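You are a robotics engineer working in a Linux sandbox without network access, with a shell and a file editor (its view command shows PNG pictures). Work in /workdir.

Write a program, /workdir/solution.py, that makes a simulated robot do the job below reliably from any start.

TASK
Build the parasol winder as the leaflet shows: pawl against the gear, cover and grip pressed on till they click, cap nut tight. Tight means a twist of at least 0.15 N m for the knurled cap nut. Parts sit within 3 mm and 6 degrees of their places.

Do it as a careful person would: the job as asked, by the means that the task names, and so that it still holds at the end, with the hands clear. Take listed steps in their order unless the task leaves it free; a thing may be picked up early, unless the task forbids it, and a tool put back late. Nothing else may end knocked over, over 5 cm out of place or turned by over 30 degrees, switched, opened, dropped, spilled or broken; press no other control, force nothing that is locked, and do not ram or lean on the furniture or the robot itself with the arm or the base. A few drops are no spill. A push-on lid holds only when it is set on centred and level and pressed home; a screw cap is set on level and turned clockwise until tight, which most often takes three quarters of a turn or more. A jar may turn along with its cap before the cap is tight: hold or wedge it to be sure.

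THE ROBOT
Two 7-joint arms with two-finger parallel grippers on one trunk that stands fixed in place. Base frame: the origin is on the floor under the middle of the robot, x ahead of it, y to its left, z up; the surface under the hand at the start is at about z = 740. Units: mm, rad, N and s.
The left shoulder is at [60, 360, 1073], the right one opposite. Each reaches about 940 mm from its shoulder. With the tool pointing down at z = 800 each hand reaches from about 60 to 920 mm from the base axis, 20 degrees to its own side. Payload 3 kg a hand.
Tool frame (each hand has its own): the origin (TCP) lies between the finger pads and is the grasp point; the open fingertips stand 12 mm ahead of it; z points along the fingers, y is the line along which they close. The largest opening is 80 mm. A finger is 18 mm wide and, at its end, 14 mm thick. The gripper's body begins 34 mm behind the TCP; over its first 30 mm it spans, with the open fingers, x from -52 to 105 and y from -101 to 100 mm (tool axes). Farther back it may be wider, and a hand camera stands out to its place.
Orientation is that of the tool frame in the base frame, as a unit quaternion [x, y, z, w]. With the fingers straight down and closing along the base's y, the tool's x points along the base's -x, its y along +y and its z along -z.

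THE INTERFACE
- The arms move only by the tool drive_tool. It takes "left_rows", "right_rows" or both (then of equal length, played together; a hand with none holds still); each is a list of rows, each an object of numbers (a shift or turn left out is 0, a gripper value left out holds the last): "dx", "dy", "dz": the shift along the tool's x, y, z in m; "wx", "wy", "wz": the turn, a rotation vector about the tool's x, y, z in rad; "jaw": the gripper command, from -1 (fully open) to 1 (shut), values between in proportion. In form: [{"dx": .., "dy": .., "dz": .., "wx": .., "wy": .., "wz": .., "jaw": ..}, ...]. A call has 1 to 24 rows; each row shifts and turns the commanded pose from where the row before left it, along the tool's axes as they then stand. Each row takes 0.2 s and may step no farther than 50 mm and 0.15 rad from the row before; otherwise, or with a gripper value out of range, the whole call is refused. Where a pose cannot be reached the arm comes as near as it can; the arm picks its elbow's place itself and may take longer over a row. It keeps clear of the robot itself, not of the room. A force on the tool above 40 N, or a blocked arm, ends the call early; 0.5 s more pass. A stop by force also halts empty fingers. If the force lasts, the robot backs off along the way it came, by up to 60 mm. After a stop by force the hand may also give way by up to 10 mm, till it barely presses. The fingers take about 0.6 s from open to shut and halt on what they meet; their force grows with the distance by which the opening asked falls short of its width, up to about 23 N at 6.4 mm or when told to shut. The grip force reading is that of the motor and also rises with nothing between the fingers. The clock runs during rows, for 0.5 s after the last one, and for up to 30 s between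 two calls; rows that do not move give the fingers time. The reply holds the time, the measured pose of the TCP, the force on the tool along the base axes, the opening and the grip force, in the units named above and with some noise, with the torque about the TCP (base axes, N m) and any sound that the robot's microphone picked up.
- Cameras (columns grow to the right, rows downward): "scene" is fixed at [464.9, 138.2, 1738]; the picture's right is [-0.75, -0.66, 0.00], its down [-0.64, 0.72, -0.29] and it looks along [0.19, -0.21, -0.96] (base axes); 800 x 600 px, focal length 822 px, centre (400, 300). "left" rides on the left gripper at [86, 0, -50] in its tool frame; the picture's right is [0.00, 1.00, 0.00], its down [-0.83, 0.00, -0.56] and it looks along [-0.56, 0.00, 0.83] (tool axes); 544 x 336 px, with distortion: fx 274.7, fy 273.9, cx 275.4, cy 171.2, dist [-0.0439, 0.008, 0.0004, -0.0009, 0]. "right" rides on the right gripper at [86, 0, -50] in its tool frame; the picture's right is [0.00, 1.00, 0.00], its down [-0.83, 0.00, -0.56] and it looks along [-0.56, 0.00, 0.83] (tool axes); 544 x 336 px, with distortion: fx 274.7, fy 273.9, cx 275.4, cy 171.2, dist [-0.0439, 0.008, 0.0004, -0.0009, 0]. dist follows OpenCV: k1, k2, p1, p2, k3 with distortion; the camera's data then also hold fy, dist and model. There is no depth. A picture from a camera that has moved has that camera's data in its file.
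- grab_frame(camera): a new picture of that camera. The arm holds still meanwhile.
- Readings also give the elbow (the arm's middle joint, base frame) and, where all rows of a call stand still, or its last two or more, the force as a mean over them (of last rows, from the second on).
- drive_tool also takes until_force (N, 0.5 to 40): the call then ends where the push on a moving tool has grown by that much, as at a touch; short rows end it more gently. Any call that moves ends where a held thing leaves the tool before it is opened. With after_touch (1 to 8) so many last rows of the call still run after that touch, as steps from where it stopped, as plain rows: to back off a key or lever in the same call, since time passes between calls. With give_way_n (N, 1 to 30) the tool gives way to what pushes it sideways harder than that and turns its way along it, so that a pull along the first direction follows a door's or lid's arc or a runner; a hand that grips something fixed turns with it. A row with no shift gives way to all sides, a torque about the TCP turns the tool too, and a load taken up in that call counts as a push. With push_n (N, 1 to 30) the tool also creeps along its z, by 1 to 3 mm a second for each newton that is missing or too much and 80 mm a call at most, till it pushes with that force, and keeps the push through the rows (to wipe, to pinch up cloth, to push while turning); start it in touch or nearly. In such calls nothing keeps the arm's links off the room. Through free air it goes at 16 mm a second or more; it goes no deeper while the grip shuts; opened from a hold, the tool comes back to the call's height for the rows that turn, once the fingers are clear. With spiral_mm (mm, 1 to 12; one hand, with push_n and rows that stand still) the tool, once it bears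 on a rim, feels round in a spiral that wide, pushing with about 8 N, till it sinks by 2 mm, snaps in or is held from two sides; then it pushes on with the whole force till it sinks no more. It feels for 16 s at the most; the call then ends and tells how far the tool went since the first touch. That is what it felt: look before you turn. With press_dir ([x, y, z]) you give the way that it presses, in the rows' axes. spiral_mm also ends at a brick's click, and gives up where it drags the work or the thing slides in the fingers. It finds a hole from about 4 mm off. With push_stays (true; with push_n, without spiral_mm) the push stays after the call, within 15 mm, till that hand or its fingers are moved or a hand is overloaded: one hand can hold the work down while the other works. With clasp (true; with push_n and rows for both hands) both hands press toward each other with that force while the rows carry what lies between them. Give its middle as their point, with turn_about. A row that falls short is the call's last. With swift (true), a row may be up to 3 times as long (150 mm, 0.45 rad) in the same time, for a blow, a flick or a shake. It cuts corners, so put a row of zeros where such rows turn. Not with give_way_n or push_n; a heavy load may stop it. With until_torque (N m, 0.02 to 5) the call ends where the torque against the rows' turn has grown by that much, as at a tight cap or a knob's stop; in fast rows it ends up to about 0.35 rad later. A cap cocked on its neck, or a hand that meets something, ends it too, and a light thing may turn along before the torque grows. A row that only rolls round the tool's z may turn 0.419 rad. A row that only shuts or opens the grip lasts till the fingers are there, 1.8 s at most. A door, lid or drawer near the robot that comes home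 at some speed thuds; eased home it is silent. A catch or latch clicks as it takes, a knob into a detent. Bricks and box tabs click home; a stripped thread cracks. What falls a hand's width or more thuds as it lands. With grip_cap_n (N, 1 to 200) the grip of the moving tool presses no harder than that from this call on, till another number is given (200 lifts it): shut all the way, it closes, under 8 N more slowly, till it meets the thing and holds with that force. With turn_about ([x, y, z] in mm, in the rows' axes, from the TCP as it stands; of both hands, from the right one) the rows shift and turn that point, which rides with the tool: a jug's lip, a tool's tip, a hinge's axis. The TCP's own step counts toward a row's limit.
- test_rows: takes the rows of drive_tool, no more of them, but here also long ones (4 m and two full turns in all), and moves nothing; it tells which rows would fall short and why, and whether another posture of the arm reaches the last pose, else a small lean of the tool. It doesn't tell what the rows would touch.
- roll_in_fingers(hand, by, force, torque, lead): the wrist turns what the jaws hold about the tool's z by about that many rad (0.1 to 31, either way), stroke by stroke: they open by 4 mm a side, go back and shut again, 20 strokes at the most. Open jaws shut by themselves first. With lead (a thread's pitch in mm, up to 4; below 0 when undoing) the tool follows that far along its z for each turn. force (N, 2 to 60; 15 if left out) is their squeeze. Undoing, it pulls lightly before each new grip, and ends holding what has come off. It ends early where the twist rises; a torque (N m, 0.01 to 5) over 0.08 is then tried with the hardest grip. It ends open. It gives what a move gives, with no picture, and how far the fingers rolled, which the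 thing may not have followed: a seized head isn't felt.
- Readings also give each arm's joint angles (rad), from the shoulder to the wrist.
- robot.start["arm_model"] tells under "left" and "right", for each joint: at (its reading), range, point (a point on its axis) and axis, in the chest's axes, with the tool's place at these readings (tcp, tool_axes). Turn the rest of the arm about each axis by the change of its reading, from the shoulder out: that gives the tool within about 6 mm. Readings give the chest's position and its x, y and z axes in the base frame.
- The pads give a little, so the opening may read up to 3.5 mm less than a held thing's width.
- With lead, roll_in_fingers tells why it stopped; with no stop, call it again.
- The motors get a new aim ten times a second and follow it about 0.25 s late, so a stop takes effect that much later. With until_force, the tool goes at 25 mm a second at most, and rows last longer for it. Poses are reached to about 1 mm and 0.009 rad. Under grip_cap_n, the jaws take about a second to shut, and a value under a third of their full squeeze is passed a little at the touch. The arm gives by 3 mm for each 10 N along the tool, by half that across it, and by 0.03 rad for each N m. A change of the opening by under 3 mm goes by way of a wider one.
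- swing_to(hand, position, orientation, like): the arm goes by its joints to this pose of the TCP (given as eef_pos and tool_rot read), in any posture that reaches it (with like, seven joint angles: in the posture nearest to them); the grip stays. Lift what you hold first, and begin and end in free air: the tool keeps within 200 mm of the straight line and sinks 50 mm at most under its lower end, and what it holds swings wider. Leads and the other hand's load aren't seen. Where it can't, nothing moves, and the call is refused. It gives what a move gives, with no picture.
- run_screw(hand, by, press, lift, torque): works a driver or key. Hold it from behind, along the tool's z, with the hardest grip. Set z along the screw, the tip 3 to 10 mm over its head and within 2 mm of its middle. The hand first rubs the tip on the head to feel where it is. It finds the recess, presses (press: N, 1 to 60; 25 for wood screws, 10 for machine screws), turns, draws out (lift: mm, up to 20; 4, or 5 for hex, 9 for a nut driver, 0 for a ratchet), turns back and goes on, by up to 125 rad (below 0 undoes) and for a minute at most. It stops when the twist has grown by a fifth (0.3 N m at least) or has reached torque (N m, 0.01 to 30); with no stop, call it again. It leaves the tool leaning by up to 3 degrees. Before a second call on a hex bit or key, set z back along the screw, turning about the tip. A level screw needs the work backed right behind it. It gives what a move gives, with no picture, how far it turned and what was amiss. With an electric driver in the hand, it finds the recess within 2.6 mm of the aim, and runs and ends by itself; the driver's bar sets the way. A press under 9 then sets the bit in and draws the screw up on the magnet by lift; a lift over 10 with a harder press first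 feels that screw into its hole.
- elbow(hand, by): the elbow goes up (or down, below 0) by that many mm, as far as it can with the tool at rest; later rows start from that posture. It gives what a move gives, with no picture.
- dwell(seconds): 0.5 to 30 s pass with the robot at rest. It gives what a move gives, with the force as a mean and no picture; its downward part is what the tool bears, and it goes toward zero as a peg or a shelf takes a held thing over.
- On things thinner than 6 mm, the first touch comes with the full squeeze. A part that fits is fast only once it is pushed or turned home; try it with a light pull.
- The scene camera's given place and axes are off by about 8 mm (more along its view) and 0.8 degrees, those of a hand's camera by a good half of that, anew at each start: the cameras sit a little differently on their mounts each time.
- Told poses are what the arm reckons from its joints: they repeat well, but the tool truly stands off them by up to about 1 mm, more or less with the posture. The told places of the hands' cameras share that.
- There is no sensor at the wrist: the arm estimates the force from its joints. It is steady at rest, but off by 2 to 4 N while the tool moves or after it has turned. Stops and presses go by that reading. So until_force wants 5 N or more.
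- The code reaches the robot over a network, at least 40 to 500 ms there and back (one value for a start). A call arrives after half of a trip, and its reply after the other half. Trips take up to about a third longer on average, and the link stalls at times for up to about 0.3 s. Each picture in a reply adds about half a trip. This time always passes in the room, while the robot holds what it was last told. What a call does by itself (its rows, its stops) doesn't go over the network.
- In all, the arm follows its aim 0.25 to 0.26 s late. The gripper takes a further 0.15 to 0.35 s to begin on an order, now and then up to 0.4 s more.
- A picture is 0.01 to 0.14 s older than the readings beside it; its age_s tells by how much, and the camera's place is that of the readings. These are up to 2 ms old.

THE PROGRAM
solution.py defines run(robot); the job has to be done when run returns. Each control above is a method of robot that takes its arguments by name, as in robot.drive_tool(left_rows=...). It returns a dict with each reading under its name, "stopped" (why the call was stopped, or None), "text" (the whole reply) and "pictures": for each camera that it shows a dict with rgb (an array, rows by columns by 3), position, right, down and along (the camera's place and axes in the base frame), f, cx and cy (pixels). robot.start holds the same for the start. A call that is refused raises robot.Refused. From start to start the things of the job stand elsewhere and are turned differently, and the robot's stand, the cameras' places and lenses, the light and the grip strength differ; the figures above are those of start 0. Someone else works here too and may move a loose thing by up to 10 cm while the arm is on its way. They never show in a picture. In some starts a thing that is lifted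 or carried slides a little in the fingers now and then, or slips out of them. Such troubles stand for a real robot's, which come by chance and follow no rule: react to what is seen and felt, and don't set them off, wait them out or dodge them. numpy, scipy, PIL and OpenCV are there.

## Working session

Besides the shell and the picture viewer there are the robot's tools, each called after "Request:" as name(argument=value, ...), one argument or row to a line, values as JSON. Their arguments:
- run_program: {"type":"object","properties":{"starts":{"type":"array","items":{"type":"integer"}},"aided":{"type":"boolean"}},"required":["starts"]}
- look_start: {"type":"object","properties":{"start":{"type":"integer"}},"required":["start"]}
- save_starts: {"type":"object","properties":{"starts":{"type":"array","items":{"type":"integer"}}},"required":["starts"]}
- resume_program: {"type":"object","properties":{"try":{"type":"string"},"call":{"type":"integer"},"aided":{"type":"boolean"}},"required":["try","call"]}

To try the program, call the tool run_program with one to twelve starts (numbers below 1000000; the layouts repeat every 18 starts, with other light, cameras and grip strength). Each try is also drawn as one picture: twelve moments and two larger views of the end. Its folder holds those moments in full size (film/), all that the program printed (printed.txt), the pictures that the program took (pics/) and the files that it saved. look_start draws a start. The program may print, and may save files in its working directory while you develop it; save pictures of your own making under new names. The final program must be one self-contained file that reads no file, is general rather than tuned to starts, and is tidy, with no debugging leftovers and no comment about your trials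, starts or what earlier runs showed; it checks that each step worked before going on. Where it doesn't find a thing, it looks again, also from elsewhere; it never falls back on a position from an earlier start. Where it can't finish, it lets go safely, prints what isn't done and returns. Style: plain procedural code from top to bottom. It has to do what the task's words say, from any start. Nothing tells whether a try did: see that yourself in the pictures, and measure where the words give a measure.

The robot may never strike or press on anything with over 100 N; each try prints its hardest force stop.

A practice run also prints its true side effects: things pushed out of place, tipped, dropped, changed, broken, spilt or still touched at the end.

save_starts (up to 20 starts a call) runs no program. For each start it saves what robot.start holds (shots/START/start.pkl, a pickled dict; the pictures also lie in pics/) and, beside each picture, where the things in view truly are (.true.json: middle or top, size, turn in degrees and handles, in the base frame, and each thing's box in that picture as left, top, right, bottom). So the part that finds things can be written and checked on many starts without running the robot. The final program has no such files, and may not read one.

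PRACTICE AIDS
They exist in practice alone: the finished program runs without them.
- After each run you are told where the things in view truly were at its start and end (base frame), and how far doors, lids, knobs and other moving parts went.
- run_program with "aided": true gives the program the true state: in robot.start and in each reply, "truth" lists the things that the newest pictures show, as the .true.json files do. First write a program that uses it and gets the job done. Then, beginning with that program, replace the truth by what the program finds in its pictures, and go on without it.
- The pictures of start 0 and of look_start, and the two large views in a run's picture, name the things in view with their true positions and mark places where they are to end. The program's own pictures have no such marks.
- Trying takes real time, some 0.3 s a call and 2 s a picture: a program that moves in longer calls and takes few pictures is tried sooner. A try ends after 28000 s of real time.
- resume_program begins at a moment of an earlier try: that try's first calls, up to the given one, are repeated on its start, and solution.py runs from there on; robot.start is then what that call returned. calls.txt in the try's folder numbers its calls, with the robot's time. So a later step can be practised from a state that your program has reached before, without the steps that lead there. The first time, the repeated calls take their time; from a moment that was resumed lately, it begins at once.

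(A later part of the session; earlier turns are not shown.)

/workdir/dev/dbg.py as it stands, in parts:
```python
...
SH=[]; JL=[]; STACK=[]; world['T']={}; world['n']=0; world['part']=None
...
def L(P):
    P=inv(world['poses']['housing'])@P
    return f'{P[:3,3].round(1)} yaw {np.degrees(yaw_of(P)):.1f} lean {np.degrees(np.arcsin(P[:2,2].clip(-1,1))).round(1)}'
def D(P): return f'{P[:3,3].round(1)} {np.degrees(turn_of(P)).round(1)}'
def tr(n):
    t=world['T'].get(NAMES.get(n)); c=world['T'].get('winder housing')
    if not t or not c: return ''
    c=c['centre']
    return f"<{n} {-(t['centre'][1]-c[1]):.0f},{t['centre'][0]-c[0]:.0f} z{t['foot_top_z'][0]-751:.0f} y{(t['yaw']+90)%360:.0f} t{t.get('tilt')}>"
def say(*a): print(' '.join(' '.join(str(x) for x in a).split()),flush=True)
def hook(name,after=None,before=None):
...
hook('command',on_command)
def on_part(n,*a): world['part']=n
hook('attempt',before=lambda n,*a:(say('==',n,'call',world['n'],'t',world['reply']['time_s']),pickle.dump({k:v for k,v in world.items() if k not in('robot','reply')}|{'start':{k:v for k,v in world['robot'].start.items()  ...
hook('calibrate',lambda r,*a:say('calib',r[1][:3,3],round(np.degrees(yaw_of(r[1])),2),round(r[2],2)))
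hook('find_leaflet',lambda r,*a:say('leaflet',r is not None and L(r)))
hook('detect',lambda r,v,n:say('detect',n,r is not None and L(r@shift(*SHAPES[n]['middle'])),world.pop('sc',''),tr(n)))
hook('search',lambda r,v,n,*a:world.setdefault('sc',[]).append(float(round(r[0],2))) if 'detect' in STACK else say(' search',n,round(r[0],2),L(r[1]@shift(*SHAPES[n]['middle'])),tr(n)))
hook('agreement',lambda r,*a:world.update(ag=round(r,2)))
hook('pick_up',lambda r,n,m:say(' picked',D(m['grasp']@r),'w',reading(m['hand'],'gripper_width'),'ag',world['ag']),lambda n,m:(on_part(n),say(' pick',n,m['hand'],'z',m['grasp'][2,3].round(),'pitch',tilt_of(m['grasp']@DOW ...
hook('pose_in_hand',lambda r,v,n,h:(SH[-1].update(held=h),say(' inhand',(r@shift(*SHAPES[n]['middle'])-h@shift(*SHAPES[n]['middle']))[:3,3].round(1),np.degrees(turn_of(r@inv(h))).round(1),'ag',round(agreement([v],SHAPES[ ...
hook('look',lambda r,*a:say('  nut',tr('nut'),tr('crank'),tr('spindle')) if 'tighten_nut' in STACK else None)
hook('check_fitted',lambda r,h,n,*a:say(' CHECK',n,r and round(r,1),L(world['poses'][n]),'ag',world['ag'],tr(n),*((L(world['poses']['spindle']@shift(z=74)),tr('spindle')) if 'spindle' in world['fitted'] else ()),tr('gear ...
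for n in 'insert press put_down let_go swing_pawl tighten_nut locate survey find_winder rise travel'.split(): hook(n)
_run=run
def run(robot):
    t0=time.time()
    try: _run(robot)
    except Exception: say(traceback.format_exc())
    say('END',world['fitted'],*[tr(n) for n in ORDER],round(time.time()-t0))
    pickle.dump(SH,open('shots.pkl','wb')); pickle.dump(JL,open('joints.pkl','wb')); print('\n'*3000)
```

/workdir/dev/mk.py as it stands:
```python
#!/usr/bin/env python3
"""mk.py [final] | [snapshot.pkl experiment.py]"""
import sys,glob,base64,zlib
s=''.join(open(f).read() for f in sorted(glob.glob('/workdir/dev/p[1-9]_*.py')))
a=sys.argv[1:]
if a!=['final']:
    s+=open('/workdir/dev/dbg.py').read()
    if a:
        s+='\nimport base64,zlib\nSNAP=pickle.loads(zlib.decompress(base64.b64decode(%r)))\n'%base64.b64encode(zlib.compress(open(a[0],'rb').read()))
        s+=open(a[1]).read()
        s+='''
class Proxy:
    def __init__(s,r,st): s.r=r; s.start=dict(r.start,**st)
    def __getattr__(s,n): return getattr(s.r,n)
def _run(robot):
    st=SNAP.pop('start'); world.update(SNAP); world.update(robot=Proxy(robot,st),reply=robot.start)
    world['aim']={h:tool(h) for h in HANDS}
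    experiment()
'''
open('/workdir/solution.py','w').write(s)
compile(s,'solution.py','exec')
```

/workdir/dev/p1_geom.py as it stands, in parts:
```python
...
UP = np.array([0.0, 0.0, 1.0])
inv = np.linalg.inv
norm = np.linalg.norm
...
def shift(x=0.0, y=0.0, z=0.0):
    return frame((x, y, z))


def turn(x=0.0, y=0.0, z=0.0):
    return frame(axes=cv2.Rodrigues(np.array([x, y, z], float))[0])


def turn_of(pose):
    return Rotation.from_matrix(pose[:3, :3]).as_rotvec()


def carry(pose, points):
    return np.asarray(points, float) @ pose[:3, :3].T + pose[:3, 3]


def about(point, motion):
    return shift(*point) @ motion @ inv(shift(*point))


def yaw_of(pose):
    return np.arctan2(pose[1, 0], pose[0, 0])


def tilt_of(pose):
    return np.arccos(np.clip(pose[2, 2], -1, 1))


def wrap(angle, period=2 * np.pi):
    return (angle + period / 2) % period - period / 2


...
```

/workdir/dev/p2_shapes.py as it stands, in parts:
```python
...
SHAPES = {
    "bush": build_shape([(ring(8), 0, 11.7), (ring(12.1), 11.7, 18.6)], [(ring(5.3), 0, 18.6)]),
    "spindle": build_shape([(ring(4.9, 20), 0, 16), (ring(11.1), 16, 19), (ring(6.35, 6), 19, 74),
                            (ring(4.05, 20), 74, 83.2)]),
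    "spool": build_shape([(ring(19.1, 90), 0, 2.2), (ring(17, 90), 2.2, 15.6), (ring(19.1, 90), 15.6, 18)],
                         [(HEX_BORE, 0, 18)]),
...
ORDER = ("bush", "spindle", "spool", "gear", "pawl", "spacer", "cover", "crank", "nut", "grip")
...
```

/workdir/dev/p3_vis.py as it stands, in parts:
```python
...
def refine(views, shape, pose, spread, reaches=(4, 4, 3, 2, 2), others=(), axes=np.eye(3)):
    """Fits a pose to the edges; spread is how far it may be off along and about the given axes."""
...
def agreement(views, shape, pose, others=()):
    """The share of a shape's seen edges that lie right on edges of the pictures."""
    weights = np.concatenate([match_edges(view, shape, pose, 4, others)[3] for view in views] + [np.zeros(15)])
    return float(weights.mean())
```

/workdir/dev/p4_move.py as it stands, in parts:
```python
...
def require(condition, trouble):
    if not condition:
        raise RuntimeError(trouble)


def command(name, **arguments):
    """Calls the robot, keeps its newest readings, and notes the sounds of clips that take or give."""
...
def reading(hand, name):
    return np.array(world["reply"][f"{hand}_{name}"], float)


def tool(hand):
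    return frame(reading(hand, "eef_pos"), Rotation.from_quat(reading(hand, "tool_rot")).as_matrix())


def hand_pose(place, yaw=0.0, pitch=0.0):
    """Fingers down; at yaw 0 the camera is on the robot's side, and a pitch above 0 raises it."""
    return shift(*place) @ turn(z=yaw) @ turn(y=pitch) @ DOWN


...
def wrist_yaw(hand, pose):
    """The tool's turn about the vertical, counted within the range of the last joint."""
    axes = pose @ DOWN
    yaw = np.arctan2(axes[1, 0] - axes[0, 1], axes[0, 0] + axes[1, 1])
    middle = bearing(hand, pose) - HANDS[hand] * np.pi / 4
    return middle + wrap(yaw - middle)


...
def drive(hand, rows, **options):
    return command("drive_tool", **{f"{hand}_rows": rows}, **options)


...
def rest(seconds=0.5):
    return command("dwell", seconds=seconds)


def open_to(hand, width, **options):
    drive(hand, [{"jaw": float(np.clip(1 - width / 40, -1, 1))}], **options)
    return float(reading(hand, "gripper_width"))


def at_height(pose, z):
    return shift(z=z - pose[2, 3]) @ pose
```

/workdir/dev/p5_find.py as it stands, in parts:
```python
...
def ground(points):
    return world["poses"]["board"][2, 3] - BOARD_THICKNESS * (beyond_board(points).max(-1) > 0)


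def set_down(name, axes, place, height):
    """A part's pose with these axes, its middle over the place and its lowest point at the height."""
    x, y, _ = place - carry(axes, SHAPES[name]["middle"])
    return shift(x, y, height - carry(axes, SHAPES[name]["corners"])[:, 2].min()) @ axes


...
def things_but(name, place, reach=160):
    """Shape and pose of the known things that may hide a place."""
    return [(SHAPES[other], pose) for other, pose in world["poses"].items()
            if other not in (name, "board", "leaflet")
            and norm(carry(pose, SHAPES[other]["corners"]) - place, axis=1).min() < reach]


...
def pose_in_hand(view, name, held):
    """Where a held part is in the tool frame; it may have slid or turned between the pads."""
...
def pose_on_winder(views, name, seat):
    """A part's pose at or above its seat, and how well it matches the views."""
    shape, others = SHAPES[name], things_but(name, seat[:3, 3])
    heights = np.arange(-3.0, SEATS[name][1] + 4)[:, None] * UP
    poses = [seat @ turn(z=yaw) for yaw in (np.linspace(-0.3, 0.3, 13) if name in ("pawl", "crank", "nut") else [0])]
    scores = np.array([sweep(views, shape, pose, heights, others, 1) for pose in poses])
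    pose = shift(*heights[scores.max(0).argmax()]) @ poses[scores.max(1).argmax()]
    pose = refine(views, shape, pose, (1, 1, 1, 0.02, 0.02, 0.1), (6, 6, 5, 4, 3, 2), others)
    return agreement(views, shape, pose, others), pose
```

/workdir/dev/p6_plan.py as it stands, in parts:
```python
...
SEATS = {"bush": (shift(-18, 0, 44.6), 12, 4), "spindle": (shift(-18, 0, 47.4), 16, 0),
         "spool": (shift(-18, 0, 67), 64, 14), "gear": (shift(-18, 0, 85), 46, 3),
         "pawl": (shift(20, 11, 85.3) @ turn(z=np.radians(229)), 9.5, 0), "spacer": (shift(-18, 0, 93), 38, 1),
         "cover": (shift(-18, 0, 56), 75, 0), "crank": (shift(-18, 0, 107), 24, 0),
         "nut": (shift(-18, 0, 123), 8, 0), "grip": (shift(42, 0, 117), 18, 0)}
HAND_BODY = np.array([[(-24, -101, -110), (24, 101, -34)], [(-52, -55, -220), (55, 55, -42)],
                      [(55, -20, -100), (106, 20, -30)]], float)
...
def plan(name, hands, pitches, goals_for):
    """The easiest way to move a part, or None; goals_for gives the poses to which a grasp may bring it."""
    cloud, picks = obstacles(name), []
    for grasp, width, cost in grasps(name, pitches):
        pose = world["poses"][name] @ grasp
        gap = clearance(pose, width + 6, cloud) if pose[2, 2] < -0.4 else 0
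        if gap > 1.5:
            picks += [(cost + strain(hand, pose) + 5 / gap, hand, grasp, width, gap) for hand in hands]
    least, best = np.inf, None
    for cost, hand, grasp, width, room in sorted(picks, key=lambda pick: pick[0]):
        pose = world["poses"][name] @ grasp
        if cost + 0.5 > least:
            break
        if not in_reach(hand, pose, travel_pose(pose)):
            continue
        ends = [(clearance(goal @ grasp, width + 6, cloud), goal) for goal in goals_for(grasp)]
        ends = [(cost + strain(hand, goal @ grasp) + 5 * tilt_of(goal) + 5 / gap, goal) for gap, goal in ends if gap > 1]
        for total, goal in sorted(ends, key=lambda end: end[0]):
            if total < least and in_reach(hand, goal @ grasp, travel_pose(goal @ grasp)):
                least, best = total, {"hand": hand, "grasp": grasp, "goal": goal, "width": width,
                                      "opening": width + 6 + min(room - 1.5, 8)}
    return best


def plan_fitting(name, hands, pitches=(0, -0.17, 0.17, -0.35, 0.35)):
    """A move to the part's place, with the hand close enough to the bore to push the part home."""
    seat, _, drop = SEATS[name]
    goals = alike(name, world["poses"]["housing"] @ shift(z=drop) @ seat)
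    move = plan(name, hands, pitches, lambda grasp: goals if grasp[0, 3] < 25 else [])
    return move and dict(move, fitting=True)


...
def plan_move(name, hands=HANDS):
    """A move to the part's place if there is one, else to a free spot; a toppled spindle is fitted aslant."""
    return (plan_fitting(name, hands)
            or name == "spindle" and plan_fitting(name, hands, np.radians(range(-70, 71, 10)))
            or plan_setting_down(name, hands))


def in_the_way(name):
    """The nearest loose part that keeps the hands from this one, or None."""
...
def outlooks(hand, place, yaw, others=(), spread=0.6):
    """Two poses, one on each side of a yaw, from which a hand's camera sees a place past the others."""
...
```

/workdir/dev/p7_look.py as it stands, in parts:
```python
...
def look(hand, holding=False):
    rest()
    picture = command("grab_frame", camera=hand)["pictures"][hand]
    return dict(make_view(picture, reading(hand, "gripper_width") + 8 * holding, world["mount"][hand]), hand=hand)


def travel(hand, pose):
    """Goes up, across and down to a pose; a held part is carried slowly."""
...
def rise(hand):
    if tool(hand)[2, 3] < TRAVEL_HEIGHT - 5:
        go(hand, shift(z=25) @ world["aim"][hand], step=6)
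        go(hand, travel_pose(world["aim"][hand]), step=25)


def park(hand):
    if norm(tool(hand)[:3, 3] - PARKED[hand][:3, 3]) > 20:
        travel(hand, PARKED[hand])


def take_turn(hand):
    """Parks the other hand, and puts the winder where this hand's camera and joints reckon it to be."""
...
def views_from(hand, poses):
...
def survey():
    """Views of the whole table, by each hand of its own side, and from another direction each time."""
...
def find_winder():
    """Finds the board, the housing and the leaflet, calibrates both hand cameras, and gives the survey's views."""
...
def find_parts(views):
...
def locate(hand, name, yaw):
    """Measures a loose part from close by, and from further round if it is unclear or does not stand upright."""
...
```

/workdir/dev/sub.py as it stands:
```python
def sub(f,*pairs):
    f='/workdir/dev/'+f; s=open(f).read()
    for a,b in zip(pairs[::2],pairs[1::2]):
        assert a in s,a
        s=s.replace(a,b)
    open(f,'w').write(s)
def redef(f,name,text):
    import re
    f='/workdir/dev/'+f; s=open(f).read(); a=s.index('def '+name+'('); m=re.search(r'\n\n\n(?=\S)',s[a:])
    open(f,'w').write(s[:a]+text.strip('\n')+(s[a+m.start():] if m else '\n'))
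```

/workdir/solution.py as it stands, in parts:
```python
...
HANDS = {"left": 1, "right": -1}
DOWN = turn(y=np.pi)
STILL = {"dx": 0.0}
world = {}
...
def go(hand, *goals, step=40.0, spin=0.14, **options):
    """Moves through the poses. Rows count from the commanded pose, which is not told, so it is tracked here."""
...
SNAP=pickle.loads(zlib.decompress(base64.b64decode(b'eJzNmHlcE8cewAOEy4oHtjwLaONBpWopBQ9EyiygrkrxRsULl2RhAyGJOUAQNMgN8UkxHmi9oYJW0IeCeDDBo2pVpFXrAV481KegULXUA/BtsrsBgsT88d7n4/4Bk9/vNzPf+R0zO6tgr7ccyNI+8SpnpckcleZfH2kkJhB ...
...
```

```bash
cd /workdir/dev; cat > p8_hold.py <<'EOF'


# ---------------------------------------------------------------- handling

def check_hold():
    move = world["held"]
    width = reading(move["hand"], "gripper_width")
    if width < 3:
        world["held"] = None
    require(abs(width - move["width"] + 1) < 3.5, f"the {move['name']} slipped in or from the fingers")


def take_hold(move, force=200):
    """Closes the fingers on a part, after a last look whether it is still there."""
    hand, name = move["hand"], move["name"]
    take_turn(hand)
    pose = world["poses"][name]
    open_to(hand, move["opening"])
    travel(hand, shift(z=45) @ pose @ move["grasp"])
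    view, shape = look(hand), SHAPES[name]
    there = agreement([view], shape, refine([view], shape, pose, (1, 1, 0.3, 0.003, 0.003, 0.03)))
    require(there > 0.15, f"the {name} has moved")
    if not go(hand, pose @ move["grasp"], step=4, until_force=10):
        go(hand, shift(z=1) @ tool(hand))
    rest()
    require(norm((inv(pose @ move["grasp"]) @ tool(hand))[:3, 3]) < 4, f"something is in the way to the {name}")
    drive(hand, [{"jaw": 1}], grip_cap_n=min(force, 6))
    drive(hand, [{"jaw": 1}, STILL], grip_cap_n=force)
    require(abs(reading(hand, "gripper_width") - move["width"] + 1) < 3.5, f"the {name} was not grasped")


def pick_up(move):
    take_hold(move)
    source = world["poses"].pop(move["name"])
    move.update(source=source, held=inv(tool(move["hand"])) @ source)
    world["held"] = move
    rise(move["hand"])
    check_hold()


def let_go(hand):
    world["held"] = None
    open_to(hand, reading(hand, "gripper_width") + 7, grip_cap_n=200)
    rise(hand)


def put_down(move, goal):
    hand, name, pose = move["hand"], move["name"], goal @ inv(move["held"])
    travel(hand, shift(z=14) @ pose)
    go(hand, pose, step=2, until_force=7)
    let_go(hand)
    middle = carry(goal, SHAPES[name]["middle"])
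    upright = set_down(name, turn(z=yaw_of(goal)), middle, ground(middle))
    world["poses"][name] = upright if tilt_of(goal) < 1 else goal


def clear_hands():
    """Puts a held part back where it came from, and opens and lifts both hands."""
    world["aim"] = {hand: tool(hand) for hand in HANDS}
    move = world["held"]
    if move:
        try:
            rise(move["hand"])
            put_down(move, move["source"])
        except RuntimeError as trouble:
            print(f"The {move['name']} could not be put back: {trouble}.")
    for hand in HANDS:
        let_go(hand)


def target(name, goal):
    """A part's place, moved and turned to where the part that it goes into or onto was last seen."""
    under, point = {"spindle": ("bush", (0, 0, 18)), "grip": ("crank", (60.3, 0, 24))}.get(name, ("spindle", (0, 0, 74)))
    if name in ("bush", "pawl"):
        return goal
    pose = world["poses"][under]
    x, y, _ = carry(pose, point) - goal[:3, 3]
    return shift(x, y) @ goal @ turn(z=(name in KEYED) * wrap(yaw_of(pose) - yaw_of(goal), np.pi / 3))


def press(hand, force, **options):
    drive(hand, [STILL] * 6, push_n=force, press_dir=(-tool(hand)[2, :3]).tolist(), **options)
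    world["aim"][hand] = tool(hand)


def press_till_click(hand, name):
    for force in (8, 11, 14, 18, 24, 30):
        if name not in world["clicked"]:
            press(hand, force)


def insert(move):
    """Lowers a held part to its place; where it catches, the hand feels round, or lifts it and aims anew."""
    hand, name = move["hand"], move["name"]
    _, entry, drop = SEATS[name]
    goal = target(name, move["goal"])
    travel(hand, shift(z=entry - drop + 12) @ goal @ inv(move["held"]))
    for twist in (0, 0.1, -0.1, 0.25, -0.25, 0.45):
        view = look(hand, True)
        check_hold()
        move["held"] = pose_in_hand(view, name, move["held"])
        home = goal @ turn(z=twist * (name in KEYED)) @ inv(view["tool"] @ move["held"]) @ tool(hand)
        go(hand, shift(z=entry - drop + 4) @ home, step=3, spin=0.05)
        for _ in range(3):
            go(hand, at_height(world["aim"][hand], home[2, 3] - 2 * (drop == 0)), step=2, until_force=7)
            check_hold()
            caught = tool(hand)[2, 3] - home[2, 3]
            if caught > PROUD[name] and name not in world["clicked"]:
                press(hand, 8, spiral_mm=3)
            if tool(hand)[2, 3] - home[2, 3] <= PROUD[name] or name in world["clicked"]:
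                return
            if tool(hand)[2, 3] - home[2, 3] > caught - 1.5:
                break
        go(hand, at_height(world["aim"][hand], home[2, 3] + entry - drop + 8), step=4)
    raise RuntimeError(f"the {name} does not go on")
EOF
cat > p9_work.py <<'EOF'


# ---------------------------------------------------------------- the steps of the job

PAWL_YAW = np.radians(220.5)
NUT_LEAD = 1.25
# The twist on the crank, in N m, for each mm by which the hand that braces it gives way.
BRACE_STIFFNESS = 0.154


def find_again(name):
    for _ in range(4):
        find_parts(survey())
        if name in world["poses"]:
            return
        for other in set(ORDER) - set(world["fitted"]):
            world["poses"].pop(other, None)
    raise LookupError(f"the {name} was not found")


def next_move(name):
    """Measures a part from close by and plans its move; None if no hand gets at it."""
    pose, move = world["poses"][name], plan_move(name)
    hand = move["hand"] if move else "left" if pose[1, 3] > 0 else "right"
    locate(hand, name, wrist_yaw(hand, pose @ move["grasp"]) if move else 0)
    return plan_move(name, [hand]) or plan_move(name)


def fit(name):
    """Makes one move towards fitting a part; True once it sits at its place."""
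    if name not in world["poses"] and inspect("right", name) < PROUD[name]:
        return True
    if name not in world["poses"]:
        find_again(name)
    move = next_move(name)
    if not move:
        other = in_the_way(name)
        move = other and next_move(other)
    require(move, f"no hand can get at the {name}")
    pick_up(move)
    if not move["fitting"]:
        put_down(move, move["goal"])
        return False
    insert(move)
    if name in CLIPPED:
        press_till_click(move["hand"], name)
    let_go(move["hand"])
    return inspect(move["hand"], name) < PROUD[name]


def swivel(name, pivot, angle):
    """Takes a fitted part lightly, turns it about an upright axis, and looks at it again."""
    goal = about(pivot, turn(z=angle)) @ world["poses"][name]
    step = inv(world["poses"][name]) @ goal
    move = plan(name, HANDS, (0,), lambda grasp: [goal])
    require(move, f"no hand can get at the {name}")
    take_hold(move, 5)
    go(move["hand"], world["aim"][move["hand"]] @ inv(move["grasp"]) @ step @ move["grasp"], step=1, spin=0.03)
    let_go(move["hand"])
    require(inspect(move["hand"], name) < PROUD[name], f"the {name} has left its place")


def lay_pawl_on_gear():
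    error = wrap(yaw_of(inv(world["poses"]["housing"]) @ world["poses"]["pawl"]) - PAWL_YAW)
    if abs(error) < np.radians(1.5):
        return True
    swivel("pawl", world["poses"]["pawl"][:3, 3], -error)
    return False


def straighten_crank():
    housing = world["poses"]["housing"]
    aside = carry(inv(housing) @ world["poses"]["grip"], SHAPES["grip"]["middle"])[1]
    if abs(aside) < 1.5:
        return True
    swivel("grip", carry(housing, SEATS["crank"][0][:3, 3]), -np.arcsin(aside / 60))
    return False


def brace_crank():
    """Closes the right hand round the crank's end, so that the spindle cannot turn along with the nut."""
    brace = world["housing"]["right"] @ hand_pose((48, 3.3, 119), np.pi, -1.0)
    take_turn("right")
    open_to("right", 45)
    travel("right", shift(z=40) @ brace)
    require(go("right", brace, step=4, until_force=10), "the crank cannot be braced")
    drive("right", [{"jaw": 1 - width / 40} for width in (35, 27, 22, 19, 16.5)])


def tighten_nut():
    """Screws the nut down stroke by stroke with the left hand, till the bracing hand feels it tight."""
    height = inspect("left", "nut")
    require(height < PROUD["nut"], "the nut has left the spindle")
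    seated = world["housing"]["left"] @ SEATS["nut"][0] @ hand_pose((0, 0, 14), 0.8)
    brace_crank()
    open_to("left", 38)
    travel("left", shift(z=height + 30) @ seated)
    require(go("left", shift(z=height) @ seated, step=4, until_force=10), "the nut cannot be reached")
    twists, tight = [0, 0], False
    while len(twists) < 90 and not tight:
        if reading("left", "elbow")[1] > 380:
            command("elbow", hand="left", by=100)
        world["aim"]["left"] = tool("left")
        go("left", shift(z=max(height, -0.5)) @ seated)
        drive("left", [{"jaw": 1}, STILL], grip_cap_n=200)
        require(abs(reading("left", "gripper_width") - 25) < 2.5, "the nut was not grasped")
        slack = tool("right")[:3, 3]
        for _ in range(2):
            drive("left", [{"wz": np.pi / 25, "dz": NUT_LEAD / 50 / 1000}] * 5)
            twists.append(BRACE_STIFFNESS * (slack - tool("right")[:3, 3]) @ world["housing"]["right"][:3, 1])
            height -= NUT_LEAD / 10
            tight = twists[-1] > 0.27 or min(twists[-3:]) > 0.16
            if tight:
                break
        open_to("left", 38)
    world["aim"] = {hand: tool(hand) for hand in HANDS}
    rise("left")
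    park("left")
    open_to("right", 45)
    rise("right")
    return inspect("right", "nut") < 1.5 and tight


def persist(step, *arguments):
    """Repeats a step until it tells that it is done."""
    for _ in range(10):
        try:
            if step(*arguments):
                return
        except RuntimeError as trouble:
            print(f"Trying again: {trouble}.")
            clear_hands()
    raise RuntimeError("it failed ten times")


def build():
    find_parts(find_winder())
    for name in ORDER:
        world["in work"] = name
        persist(fit, name)
        world["fitted"].append(name)
        if name == "pawl":
            persist(lay_pawl_on_gear)
        if name == "nut":
            persist(tighten_nut)
        if name == "grip":
            persist(straighten_crank)


def run(robot):
    world.update({"robot": robot, "reply": robot.start, "mount": dict.fromkeys(HANDS, np.eye(4)), "housing": {},
                  "poses": {}, "fitted": [], "clicked": set(), "held": None, "in work": ORDER[0], "surveys": 0})
    world["aim"] = {hand: tool(hand) for hand in HANDS}
    try:
        build()
    except (RuntimeError, LookupError) as trouble:
        print(f"Not done: {', '.join(ORDER[ORDER.index(world['in work']):])}; {trouble}.")
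    for hand in HANDS:
        park(hand)
EOF
cat > /tmp/ed.py <<'EOF'
exec(open('/workdir/dev/sub.py').read())
sub('p6_plan.py','''HAND_BODY = np''','''# How far above its place a part may stand once it is set on.
PROUD = dict.fromkeys(ORDER, 2.0) | {"nut": 10.0}
KEYED = ("spool", "gear", "crank")
CLIPPED = ("cover", "grip")
HAND_BODY = np''','''{"hand": hand, "grasp": grasp, "goal": goal, "width": width,''','''{"name": name, "hand": hand, "grasp": grasp, "goal": goal, "width": width,''',
'''    return (plan_fitting(name, hands)
''','''    return (name == world["in work"] and plan_fitting(name, hands)
''')
sub('p5_find.py','np.linspace(-0.3, 0.3, 13)','np.linspace(-0.4, 0.4, 17)')
redef('p7_look.py','inspect','''
def inspect(hand, name):
    """Looks for a part at or above its place, and at the spindle; gives how much too high it sits, or infinity."""
    take_turn(hand)
    seat = world["poses"]["housing"] @ SEATS[name][0]
    place = carry(seat, SHAPES[name]["middle"])
    world["poses"].setdefault(name, shift(z=SEATS[name][1] / 2) @ seat)
    views = views_from(hand, outlooks(hand, place + 15 * UP * (place[2] < seat[2, 3] + 10), 0))
    score, pose = pose_on_winder(views, name, seat)
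    if score < 0.28:
        if name not in world["fitted"]:
            del world["poses"][name]
        return np.inf
    world["poses"][name] = pose
    if "spindle" in world["fitted"] and name not in ("nut", "grip"):
        world["poses"]["spindle"] = refine(views, SHAPES["spindle"], world["poses"]["spindle"],
                                           (0.5, 0.5, 0.2, 0.01, 0.01, 0.05), others=things_but("spindle", place))
    return pose[2, 3] - seat[2, 3]
''')
s=open('/workdir/dev/dbg.py').read()
a=s.index("def on_part"); b=s.index("_run=run")
s=s[:a]+'''def on_part(n,*a): world['part']=n
def snapshot(n):
    say('==',n,'call',world['n'],'t',world['reply']['time_s'])
    pickle.dump({k:v for k,v in world.items() if k not in('robot','reply')}|{'start':{k:v for k,v in world['robot'].start.items() if k in('arm_model','chest position','chest axes')}},open(f"w{world['n']}.pkl",'wb'))
hook('fit',before=snapshot)
for n in ('lay_pawl_on_gear','tighten_nut','straighten_crank','click_home'): hook(n,before=lambda *a,n=n:snapshot(n))
hook('calibrate',lambda r,*a:say('calib',r[1][:3,3],round(np.degrees(yaw_of(r[1])),2),round(r[2],2)))
hook('find_leaflet',lambda r,*a:say('leaflet',r is not None and L(r)))
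hook('detect',lambda r,v,n:say('detect',n,r is not None and L(r@shift(*SHAPES[n]['middle'])),world.pop('sc',''),tr(n)))
hook('search',lambda r,v,n,*a:world.setdefault('sc',[]).append(float(round(r[0],2))) if 'detect' in STACK else say(' search',n,len(v),round(r[0],2),L(r[1]@shift(*SHAPES[n]['middle'])),tr(n)))
hook('agreement',lambda r,*a:world.update(ag=round(r,2)))
hook('take_hold',lambda r,m,*a:say(' grasped',D(inv(world['poses'][m['name']]@m['grasp'])@tool(m['hand'])),'w',reading(m['hand'],'gripper_width'),'ag',world['ag']),lambda m,*a:(on_part(m['name']),say(' pick',m['name'],m['hand'],'fit' if m.get('fitting') else 'aside','z',m['grasp'][2,3].round(),'pitch',tilt_of(m['grasp']@DOWN).round(2),'yaws',*[np.degrees(wrist_yaw(m['hand'],p@m['grasp'])).round() for p in(world['poses'][m['name']],m['goal'])],'open',round(m['opening']-m['width']))))
hook('pose_in_hand',lambda r,v,n,h:(SH[-1].update(held=h),say(' inhand',(r@shift(*SHAPES[n]['middle'])-h@shift(*SHAPES[n]['middle']))[:3,3].round(1),np.degrees(turn_of(r@inv(h))).round(1),'ag',round(agreement([v],SHAPES[n],v['tool']@r),2),L(v['tool']@r@shift(*SHAPES[n]['middle'][:2])),tr(n))))
hook('pose_on_winder',lambda r,v,n,s:world.update(pw=(round(r[0],2),len(v),L(r[1]))))
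hook('inspect',lambda r,h,n,*a:say(' CHECK',n,round(r,1),*world['pw'],tr(n),*((L(world['poses']['spindle']@shift(z=74)),tr('spindle')) if 'spindle' in world['fitted'] and n not in('nut','grip') else ()),tr('gear') if n=='pawl' else ''))
for n in 'insert press put_down let_go swivel brace_crank locate survey find_winder rise travel swing clear_hands pick_up'.split(): hook(n)
'''+s[b:]
s=s.replace("say('END',world['fitted'],","say('END',len(world['fitted']),world['clicked'],")
open('/workdir/dev/dbg.py','w').write(s)
sub('mk.py',"world.update(SNAP);","world.update({'held':None,'clicked':{'cover'}&set(SNAP['fitted']),'surveys':1,'in work':ORDER[min(9,len(SNAP['fitted']))]}); world.update(SNAP);")
EOF
python3 /tmp/ed.py; cat > x4.py <<'EOF'
def experiment():
    persist(fit,'grip'); world['fitted'].append('grip'); say(world['clicked'])
    persist(straighten_crank)
    inspect('right','cover')
    for h in HANDS: park(h)
EOF
cd ..; dev/mk.py runs/009_start7/w642.pkl dev/x4.py
```

```text
(no output)
```

Request:
resume_program(
  try="009_start7",
  call=642,
  aided=true,
)

```text
start 7: the program ran to its end; ended at 1538 s after 52 calls; force stops 0; side effects: none; picture: runs/015_start7/film.png
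truly, at the start (base frame, mm): small white bush middle [686.0, 346.0, 749.0], turned 180.0 degrees; winder spindle middle [653.0, -324.0, 782.0], turned 86.0 degrees; cord spool middle [689.0, 293.0, 760.0], turned 122.0 degrees; brass ratchet gear middle [426.0, -156.0, 744.0], turned 108.0 degrees; spacer sleeve middle [774.0, -35.0, 758.0], turned -59.0 degrees; crank arm middle [768.0, 61.0, 765.0], turned -71.0 degrees; red pawl middle [696.0, -192.0, 755.0], turned 51.0 degrees; beige winder cover middle [791.0, 197.0, 772.0], turned 101.0 degrees; knurled cap nut middle [733.0, -137.0, 759.0], turned -28.0 degrees; grey crank grip middle [748.0, -203.0, 770.0], turned 140.0 degrees; winder housing middle [660.0, 20.0, 798.0], turned -90.0 degrees; winder job board middle [695.0, 20.0, 755.0], turned -90.0 degrees
truly, at the end (base frame, mm): brass ratchet gear middle [662.0, 39.0, 840.0], turned 80.0 degrees; spacer sleeve middle [662.0, 39.0, 851.0], turned -130.0 degrees; crank arm middle [661.0, 10.0, 872.0], turned -92.0 degrees; beige winder cover middle [661.0, 20.0, 829.0], turned -90.0 degrees; knurled cap nut middle [662.0, 39.0, 882.0], turned 156.0 degrees; grey crank grip middle [660.0, -21.0, 887.0], turned 139.0 degrees
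```

```bash
cd /workdir; dev/show 015_start7 | cut -c1-260
```

```text
== grip call 642 t 1456.5
search grip 2 0.41 [222.6 89.9 17.8] yaw 89.7 lean [ 0. -0.] <grip 223,87 z0 y230 t0>
pick grip right fit z 26.0 pitch 0.0 yaws 54.0 54.0 open 14
grasped [-0.3 -0.1 -0.3] [-0. 0. -0.1] w 21.7 ag 0.38
inhand [-0.6 -0.6 -0.3] [-0. -0.2 -0.1] ag 0.42 [ 42.1 -0.6 148.2] yaw 90.2 lean [ 0.1 -0.3] <grip 42,-1 z149 y230 t0>
# 670 [fit, insert] r [ 41.7 0.5 141.5] F [-1.4 1.8 2.4] w 21.7 [heard: snap]
CHECK grip -1.8 0.55 2 [ 41.5 0.1 115.2] yaw -0.2 lean [0.4 1.1] <grip 41,-1 z117 y229 t0>
{cover, grip}
== straighten_crank call 680 t 1515.5
CHECK cover 0.4 0.53 2 [-18.2 0.8 56.4] yaw 0.3 lean [-0. -0.1] <cover -0,0 z56 y0 t0> [-19. 0.4 121.9] yaw -179.3 lean [0.3 0.4] <spindle -18,1 z47 y233 t0>
END 10 {cover, grip} <bush -18,1 z45 y285 t0> <spindle -18,1 z47 y233 t0> <spool -18,1 z67 y171 t0> <gear -19,1 z85 y170 t0> <pawl 13,7 z85 y210 t0> <spacer -19,1 z93 y320 t0> <cover -0,0 z56 y0 t0> <crank 10,0 z106 y358 t0> <nut -19,1 z123 y246 t0> <grip 41,-
```

```bash
cd /workdir; cat > /tmp/ed.py <<'EOF'
exec(open('/workdir/dev/sub.py').read())
sub('p9_work.py','''def swivel(''','''def click_home(name):
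    """Presses the cover, astride the crank, or the grip with the fingertips, if it has not clicked or has sprung off."""
    if name not in world["clicked"]:
        place, width = {"cover": ((21, 0, 42.6), 26), "grip": ((0, 0, 37.6), 2)}[name]
        take_turn("left")
        touch = world["poses"][name] @ hand_pose(place, 0, -0.15) @ shift(z=-12)
        open_to("left", width)
        travel("left", shift(z=15) @ touch)
        go("left", shift(z=-3) @ touch, step=2, until_force=6)
        press_till_click("left", name)
        rise("left")
    return name in world["clicked"]


def swivel(''','''        if name == "pawl":
            persist(lay''','''        if name in CLIPPED:
            persist(click_home, name)
        if name == "pawl":
            persist(lay''')
EOF
python3 /tmp/ed.py; tail -3 runs/009_start7/calls.txt | cut -c1-100; cat > dev/x4.py <<'EOF'
def experiment():
    inspect('right','grip'); world['fitted'].append('grip'); world['clicked']={'grip'}; world['in work']='cover'
    inspect('right','cover')
    say(click_home('cover'))
    inspect('right','cover')
    persist(straighten_crank)
    for h in HANDS: park(h)
EOF
dev/mk.py runs/009_start7/w642.pkl dev/x4.py
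```

```text
675 1532.4 s dwell
676 1532.6 s grab_frame
677 1537.6 s drive_tool
```

Request:
resume_program(
  try="009_start7",
  call=677,
  aided=true,
)

```text
start 7: the program ran to its end; ended at 1643 s after 70 calls; force stops 0; side effects: none; picture: runs/016_start7/film.png
truly, at the start (base frame, mm): small white bush middle [686.0, 346.0, 749.0], turned 180.0 degrees; winder spindle middle [653.0, -324.0, 782.0], turned 86.0 degrees; cord spool middle [689.0, 293.0, 760.0], turned 122.0 degrees; brass ratchet gear middle [426.0, -156.0, 744.0], turned 108.0 degrees; spacer sleeve middle [774.0, -35.0, 758.0], turned -59.0 degrees; crank arm middle [768.0, 61.0, 765.0], turned -71.0 degrees; red pawl middle [696.0, -192.0, 755.0], turned 51.0 degrees; beige winder cover middle [791.0, 197.0, 772.0], turned 101.0 degrees; knurled cap nut middle [733.0, -137.0, 759.0], turned -28.0 degrees; grey crank grip middle [748.0, -203.0, 770.0], turned 140.0 degrees; winder housing middle [660.0, 20.0, 798.0], turned -90.0 degrees; winder job board middle [695.0, 20.0, 755.0], turned -90.0 degrees
truly, at the end (base frame, mm): spacer sleeve middle [662.0, 38.0, 851.0], turned -130.0 degrees; crank arm middle [661.0, 9.0, 871.0], turned -92.0 degrees; beige winder cover middle [661.0, 20.0, 829.0], turned -90.0 degrees; knurled cap nut middle [662.0, 37.0, 882.0], turned 156.0 degrees; grey crank grip middle [661.0, -23.0, 886.0], turned 131.0 degrees
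```

```bash
cd /workdir; dev/show 016_start7 | cut -c1-260
```

```text
!! MOVED grey crank grip [748.0, -203.0, 770.0] [665.0, -22.0, 886.0] 1 call 643 [inspect, travel, swing]
CHECK grip -1.4 0.53 2 [ 42.4 4.1 115.6] yaw -1.5 lean [0.8 0.7] <grip 42,4 z116 y225 t1>
CHECK cover 1.6 0.55 2 [-18.4 1.3 57.6] yaw 0.3 lean [ 0.3 -0.7] <cover -0,0 z57 y0 t0> [-19. 0.4 121.9] yaw -179.3 lean [0.3 0.4] <spindle -18,1 z47 y233 t0>
== click_home call 661 t 1561.3
# 671 [click_home] l [ 1. 1.2 112.9] F [0.7 0.6 1.3] w 26.2 [heard: snap, TOUCH]
True
CHECK cover 0.7 0.51 2 [-18.6 1.1 56.7] yaw 0.3 lean [ 0.3 -0.5] <cover -0,0 z56 y0 t0> [-19. 0.4 121.9] yaw -179.3 lean [0.3 0.4] <spindle -18,1 z47 y233 t0>
== straighten_crank call 688 t 1604.8
pick grip right aside z 38.0 pitch 0.0 yaws 69.0 65.0 open 14
# 696 [swivel, take_hold] r [ 42.5 5. 154.5] F [-0.7 -2. 2.7] w 21.7 [the held thing left the tool; the commanded pose is now the measured one]
grasped [-0.6 -0.2 -0.9] [-0.1 -0. -0. ] w 22.0 ag 0.51
CHECK grip -2.4 0.51 2 [ 42.4 0.4 114.6] yaw -1.0 lean [1.2 1. ] <grip 43,0 z116 y221 t1>
== straighten_crank call 709 t 1636.9
END 10 {cover, grip} <bush -18,1 z45 y285 t0> <spindle -18,1 z47 y233 t0> <spool -18,1 z67 y171 t0> <gear -18,1 z85 y171 t1> <pawl 13,7 z85 y210 t0> <spacer -18,1 z93 y320 t1> <cover -0,0 z56 y0 t0> <crank 11,0 z106 y358 t1> <nut -17,1 z122 y246 t1> <grip 43,0
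```

```bash
cd /workdir; cat > /tmp/ed.py <<'EOF'
exec(open('/workdir/dev/sub.py').read())
s=open('/workdir/dev/p9_work.py').read()
s=s[:s.index('def persist(')]+'''STEPS = ((fit, "bush"), (fit, "spindle"), (fit, "spool"), (fit, "gear"), (fit, "pawl"), (engage, "pawl"),
         (fit, "spacer"), (fit, "cover"), (click_home, "cover"), (fit, "crank"), (fit, "nut"), (tighten, "nut"),
         (fit, "grip"), (click_home, "grip"), (line_up, "grip"), (click_home, "cover"))


def persist(step, name):
    """Repeats a step until it tells that it is done."""
    world["in work"] = name
    for _ in range(10):
        try:
            if step(name):
                return
        except RuntimeError as trouble:
            print(f"Trying again: {trouble}.")
            clear_hands()
    raise RuntimeError("ten attempts failed")


def run(robot):
    world.update(robot=robot, reply=robot.start, mount=dict.fromkeys(HANDS, np.eye(4)), housing={}, poses={},
                 fitted=[], clicked=set(), held=None, surveys=0)
    world["aim"], world["in work"] = {hand: tool(hand) for hand in HANDS}, None
    to_do = list(STEPS)
    try:
        find_parts(find_winder())
        while to_do:
            persist(*to_do[0])
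            del to_do[0]
        print("The winder is built.")
    except (RuntimeError, LookupError) as trouble:
        left = ", ".join(f"{step.__name__.replace('_', ' ')} the {name}" for step, name in to_do)
        print(f"Stopped because {trouble}. Not done: {left}.")
    for hand in HANDS:
        try:
            park(hand)
        except RuntimeError as trouble:
            print(f"Not parked: {trouble}.")
'''
open('/workdir/dev/p9_work.py','w').write(s)
redef('p9_work.py','lay_pawl_on_gear','''
def engage(name):
    """Turns the pawl on its pin till it lies against the gear."""
    error = wrap(yaw_of(inv(world["poses"]["housing"]) @ world["poses"][name]) - PAWL_YAW)
    if abs(error) < np.radians(1.5):
        return True
    swivel(name, world["poses"][name][:3, 3], -error)
    return False
''')
redef('p9_work.py','straighten_crank','''
def line_up(name):
    """Turns the crank by its grip till it points along the housing."""
    housing = world["poses"]["housing"]
    aside = carry(inv(housing) @ world["poses"][name], SHAPES[name]["middle"])[1]
    if abs(aside) < 1.5:
        return True
    swivel(name, carry(housing, SEATS["crank"][0][:3, 3]), -aside / 60)
    return False
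''')
sub('p9_work.py','def tighten_nut():','def tighten(name):','inspect("left", "nut")','inspect("left", name)','inspect("right", "nut")','inspect("right", name)','PROUD["nut"]','PROUD[name]','SEATS["nut"]','SEATS[name]',
'''def fit(name):''','''def is_fitted(hand, name):
    if inspect(hand, name) < PROUD[name]:
        world["fitted"].append(name)
    return name in world["fitted"]


def fit(name):''','''inspect("right", name) < PROUD[name]:''','''is_fitted("right", name):''','''    return inspect(move["hand"], name) < PROUD[name]
''','''    return is_fitted(move["hand"], name)
''')
sub('dbg.py',"('lay_pawl_on_gear','tighten_nut','straighten_crank','click_home')","('engage','tighten','line_up')",
"_run=run","""def on_drive(r,h,rows,**k):
    if STACK[-2:-1]==['tighten'] or STACK[-1:]==['tighten']:
        y=carry(inv(world['housing']['right']),tool('right')[:3,3])[1]
        if 'wz' in rows[0] and 'dx' not in rows[0]: world['tw'].append(float(round(world['y0']-y,1)))
        elif rows[0].get('jaw')==1: world['y0']=y; world.setdefault('tw',[])
hook('drive',on_drive)
hook('rise',before=lambda h:world.get('tw') and say(' twists',len(world['tw']),*world.pop('tw')))
_run=run""","""    say('END',""","""    say('elbows',[max(HANDS[h]*j[3][h][1][1] for j in JL) for h in HANDS],'maxF',max((round(norm(j[3][h][3])),j[0]) for j in JL for h in HANDS))
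    say('END',""")
EOF
python3 /tmp/ed.py; dev/mk.py
```

```text
(no output)
```

Request:
run_program(
  starts=[20,23,29,31],
  aided=true,
)

```text
start 20: the program ran to its end; ended at 1224 s after 732 calls; force stops 0; side effects: none; picture: runs/017_start20/film.png
truly, at the start (base frame, mm): small white bush middle [713.0, 289.0, 749.0], turned -120.0 degrees; winder spindle middle [841.0, 31.0, 793.0], turned 101.0 degrees; cord spool middle [725.0, 211.0, 760.0], turned 124.0 degrees; brass ratchet gear middle [665.0, -275.0, 755.0], turned 90.0 degrees; spacer sleeve middle [610.0, -47.0, 751.0], turned 93.0 degrees; crank arm middle [840.0, -32.0, 765.0], turned -38.0 degrees; red pawl middle [798.0, -243.0, 755.0], turned -55.0 degrees; beige winder cover middle [851.0, 191.0, 772.0], turned -80.0 degrees; knurled cap nut middle [717.0, -219.0, 759.0], turned -150.0 degrees; grey crank grip middle [836.0, -309.0, 770.0], turned 178.0 degrees; winder housing middle [710.0, -30.0, 798.0], turned -90.0 degrees; winder job board middle [745.0, -30.0, 755.0], turned -90.0 degrees
truly, at the end (base frame, mm): small white bush middle [710.0, -12.0, 805.0], turned -174.0 degrees; winder spindle middle [856.0, 73.0, 760.0], turned 172.0 degrees; cord spool middle [725.0, 211.0, 760.0], turned 124.0 degrees; brass ratchet gear middle [665.0, -275.0, 755.0], turned 90.0 degrees; spacer sleeve middle [610.0, -47.0, 751.0], turned 93.0 degrees; crank arm middle [497.0, 44.0, 754.0], turned -120.0 degrees; red pawl middle [798.0, -243.0, 755.0], turned -55.0 degrees; beige winder cover middle [851.0, 196.0, 772.0], turned -65.0 degrees; knurled cap nut middle [717.0, -219.0, 759.0], turned -150.0 degrees; grey crank grip middle [836.0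, -309.0, 770.0], turned 178.0 degrees

start 23: the program ran to its end; ended at 2677 s after 1911 calls; force stops 0; side effects: none; picture: runs/017_start23/film.png
truly, at the start (base frame, mm): small white bush middle [776.0, -103.0, 760.0], turned 127.0 degrees; winder spindle middle [553.0, -254.0, 782.0], turned 166.0 degrees; cord spool middle [636.0, 278.0, 757.0], turned -96.0 degrees; brass ratchet gear middle [457.0, -176.0, 744.0], turned -173.0 degrees; spacer sleeve middle [830.0, -127.0, 752.0], turned -91.0 degrees; crank arm middle [802.0, -199.0, 765.0], turned 157.0 degrees; red pawl middle [675.0, -253.0, 755.0], turned -161.0 degrees; beige winder cover middle [786.0, 182.0, 772.0], turned 94.0 degrees; knurled cap nut middle [680.0, -165.0, 759.0], turned -143.0 degrees; grey crank grip middle [737.0, -286.0, 770.0], turned -155.0 degrees; winder housing middle [660.0, -30.0, 798.0], turned -90.0 degrees; winder job board middle [695.0, -30.0, 755.0], turned -90.0 degrees
truly, at the end (base frame, mm): spacer sleeve middle [660.0, -11.0, 851.0], turned -69.0 degrees; crank arm middle [667.0, -39.0, 872.0], turned -77.0 degrees; beige winder cover middle [660.0, -30.0, 830.0], turned -90.0 degrees; knurled cap nut middle [660.0, -11.0, 882.0], turned 104.0 degrees; grey crank grip middle [503.0, -96.0, 751.0], turned 90.0 degrees

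start 29: the program ran to its end; ended at 1909 s after 1208 calls; force stops 0; side effects: none; picture: runs/017_start29/film.png
truly, at the start (base frame, mm): small white bush middle [572.0, 284.0, 760.0], turned 84.0 degrees; winder spindle middle [555.0, -129.0, 793.0], turned 75.0 degrees; cord spool middle [545.0, 353.0, 760.0], turned 39.0 degrees; brass ratchet gear middle [595.0, -214.0, 755.0], turned -53.0 degrees; spacer sleeve middle [476.0, 266.0, 747.0], turned 92.0 degrees; crank arm middle [742.0, 132.0, 765.0], turned -158.0 degrees; red pawl middle [674.0, -183.0, 755.0], turned -147.0 degrees; beige winder cover middle [734.0, 319.0, 772.0], turned 63.0 degrees; knurled cap nut middle [650.0, -90.0, 759.0], turned 90.0 degrees; grey crank grip middle [758.0, -178.0, 770.0], turned -110.0 degrees; winder housing middle [610.0, 70.0, 798.0], turned -90.0 degrees; winder job board middle [645.0, 70.0, 755.0], turned -90.0 degrees
truly, at the end (base frame, mm): crank arm middle [618.0, 56.0, 870.0], turned -76.0 degrees; beige winder cover middle [610.0, 67.0, 831.0], turned -90.0 degrees; knurled cap nut middle [611.0, 82.0, 882.0], turned -46.0 degrees; grey crank grip middle [500.0, 7.0, 751.0], turned -85.0 degrees; winder housing middle [610.0, 71.0, 798.0], turned -90.0 degrees

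start 31: the program ran to its end; ended at 1873 s after 1080 calls; force stops 0; side effects: pw grip on the floor; picture: runs/017_start31/film.png
truly, at the start (base frame, mm): small white bush middle [716.0, 298.0, 760.0], turned -38.0 degrees; winder spindle middle [718.0, 119.0, 793.0], turned 98.0 degrees; cord spool middle [725.0, 53.0, 760.0], turned 119.0 degrees; brass ratchet gear middle [428.0, -177.0, 744.0], turned -152.0 degrees; spacer sleeve middle [781.0, 173.0, 752.0], turned 57.0 degrees; crank arm middle [486.0, -36.0, 760.0], turned 151.0 degrees; red pawl middle [637.0, -262.0, 755.0], turned -51.0 degrees; beige winder cover middle [720.0, 210.0, 772.0], turned -90.0 degrees; knurled cap nut middle [532.0, -151.0, 759.0], turned 152.0 degrees; grey crank grip middle [682.0, -207.0, 770.0], turned 167.0 degrees; winder housing middle [610.0, 20.0, 798.0], turned -90.0 degrees; winder job board middle [645.0, 20.0, 755.0], turned -90.0 degrees
truly, at the end (base frame, mm): spacer sleeve middle [618.0, 37.0, 852.0], turned 30.0 degrees; crank arm middle [633.0, 10.0, 869.0], turned -68.0 degrees; beige winder cover middle [617.0, 20.0, 830.0], turned -90.0 degrees; knurled cap nut middle [623.0, 36.0, 882.0], turned 173.0 degrees
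```

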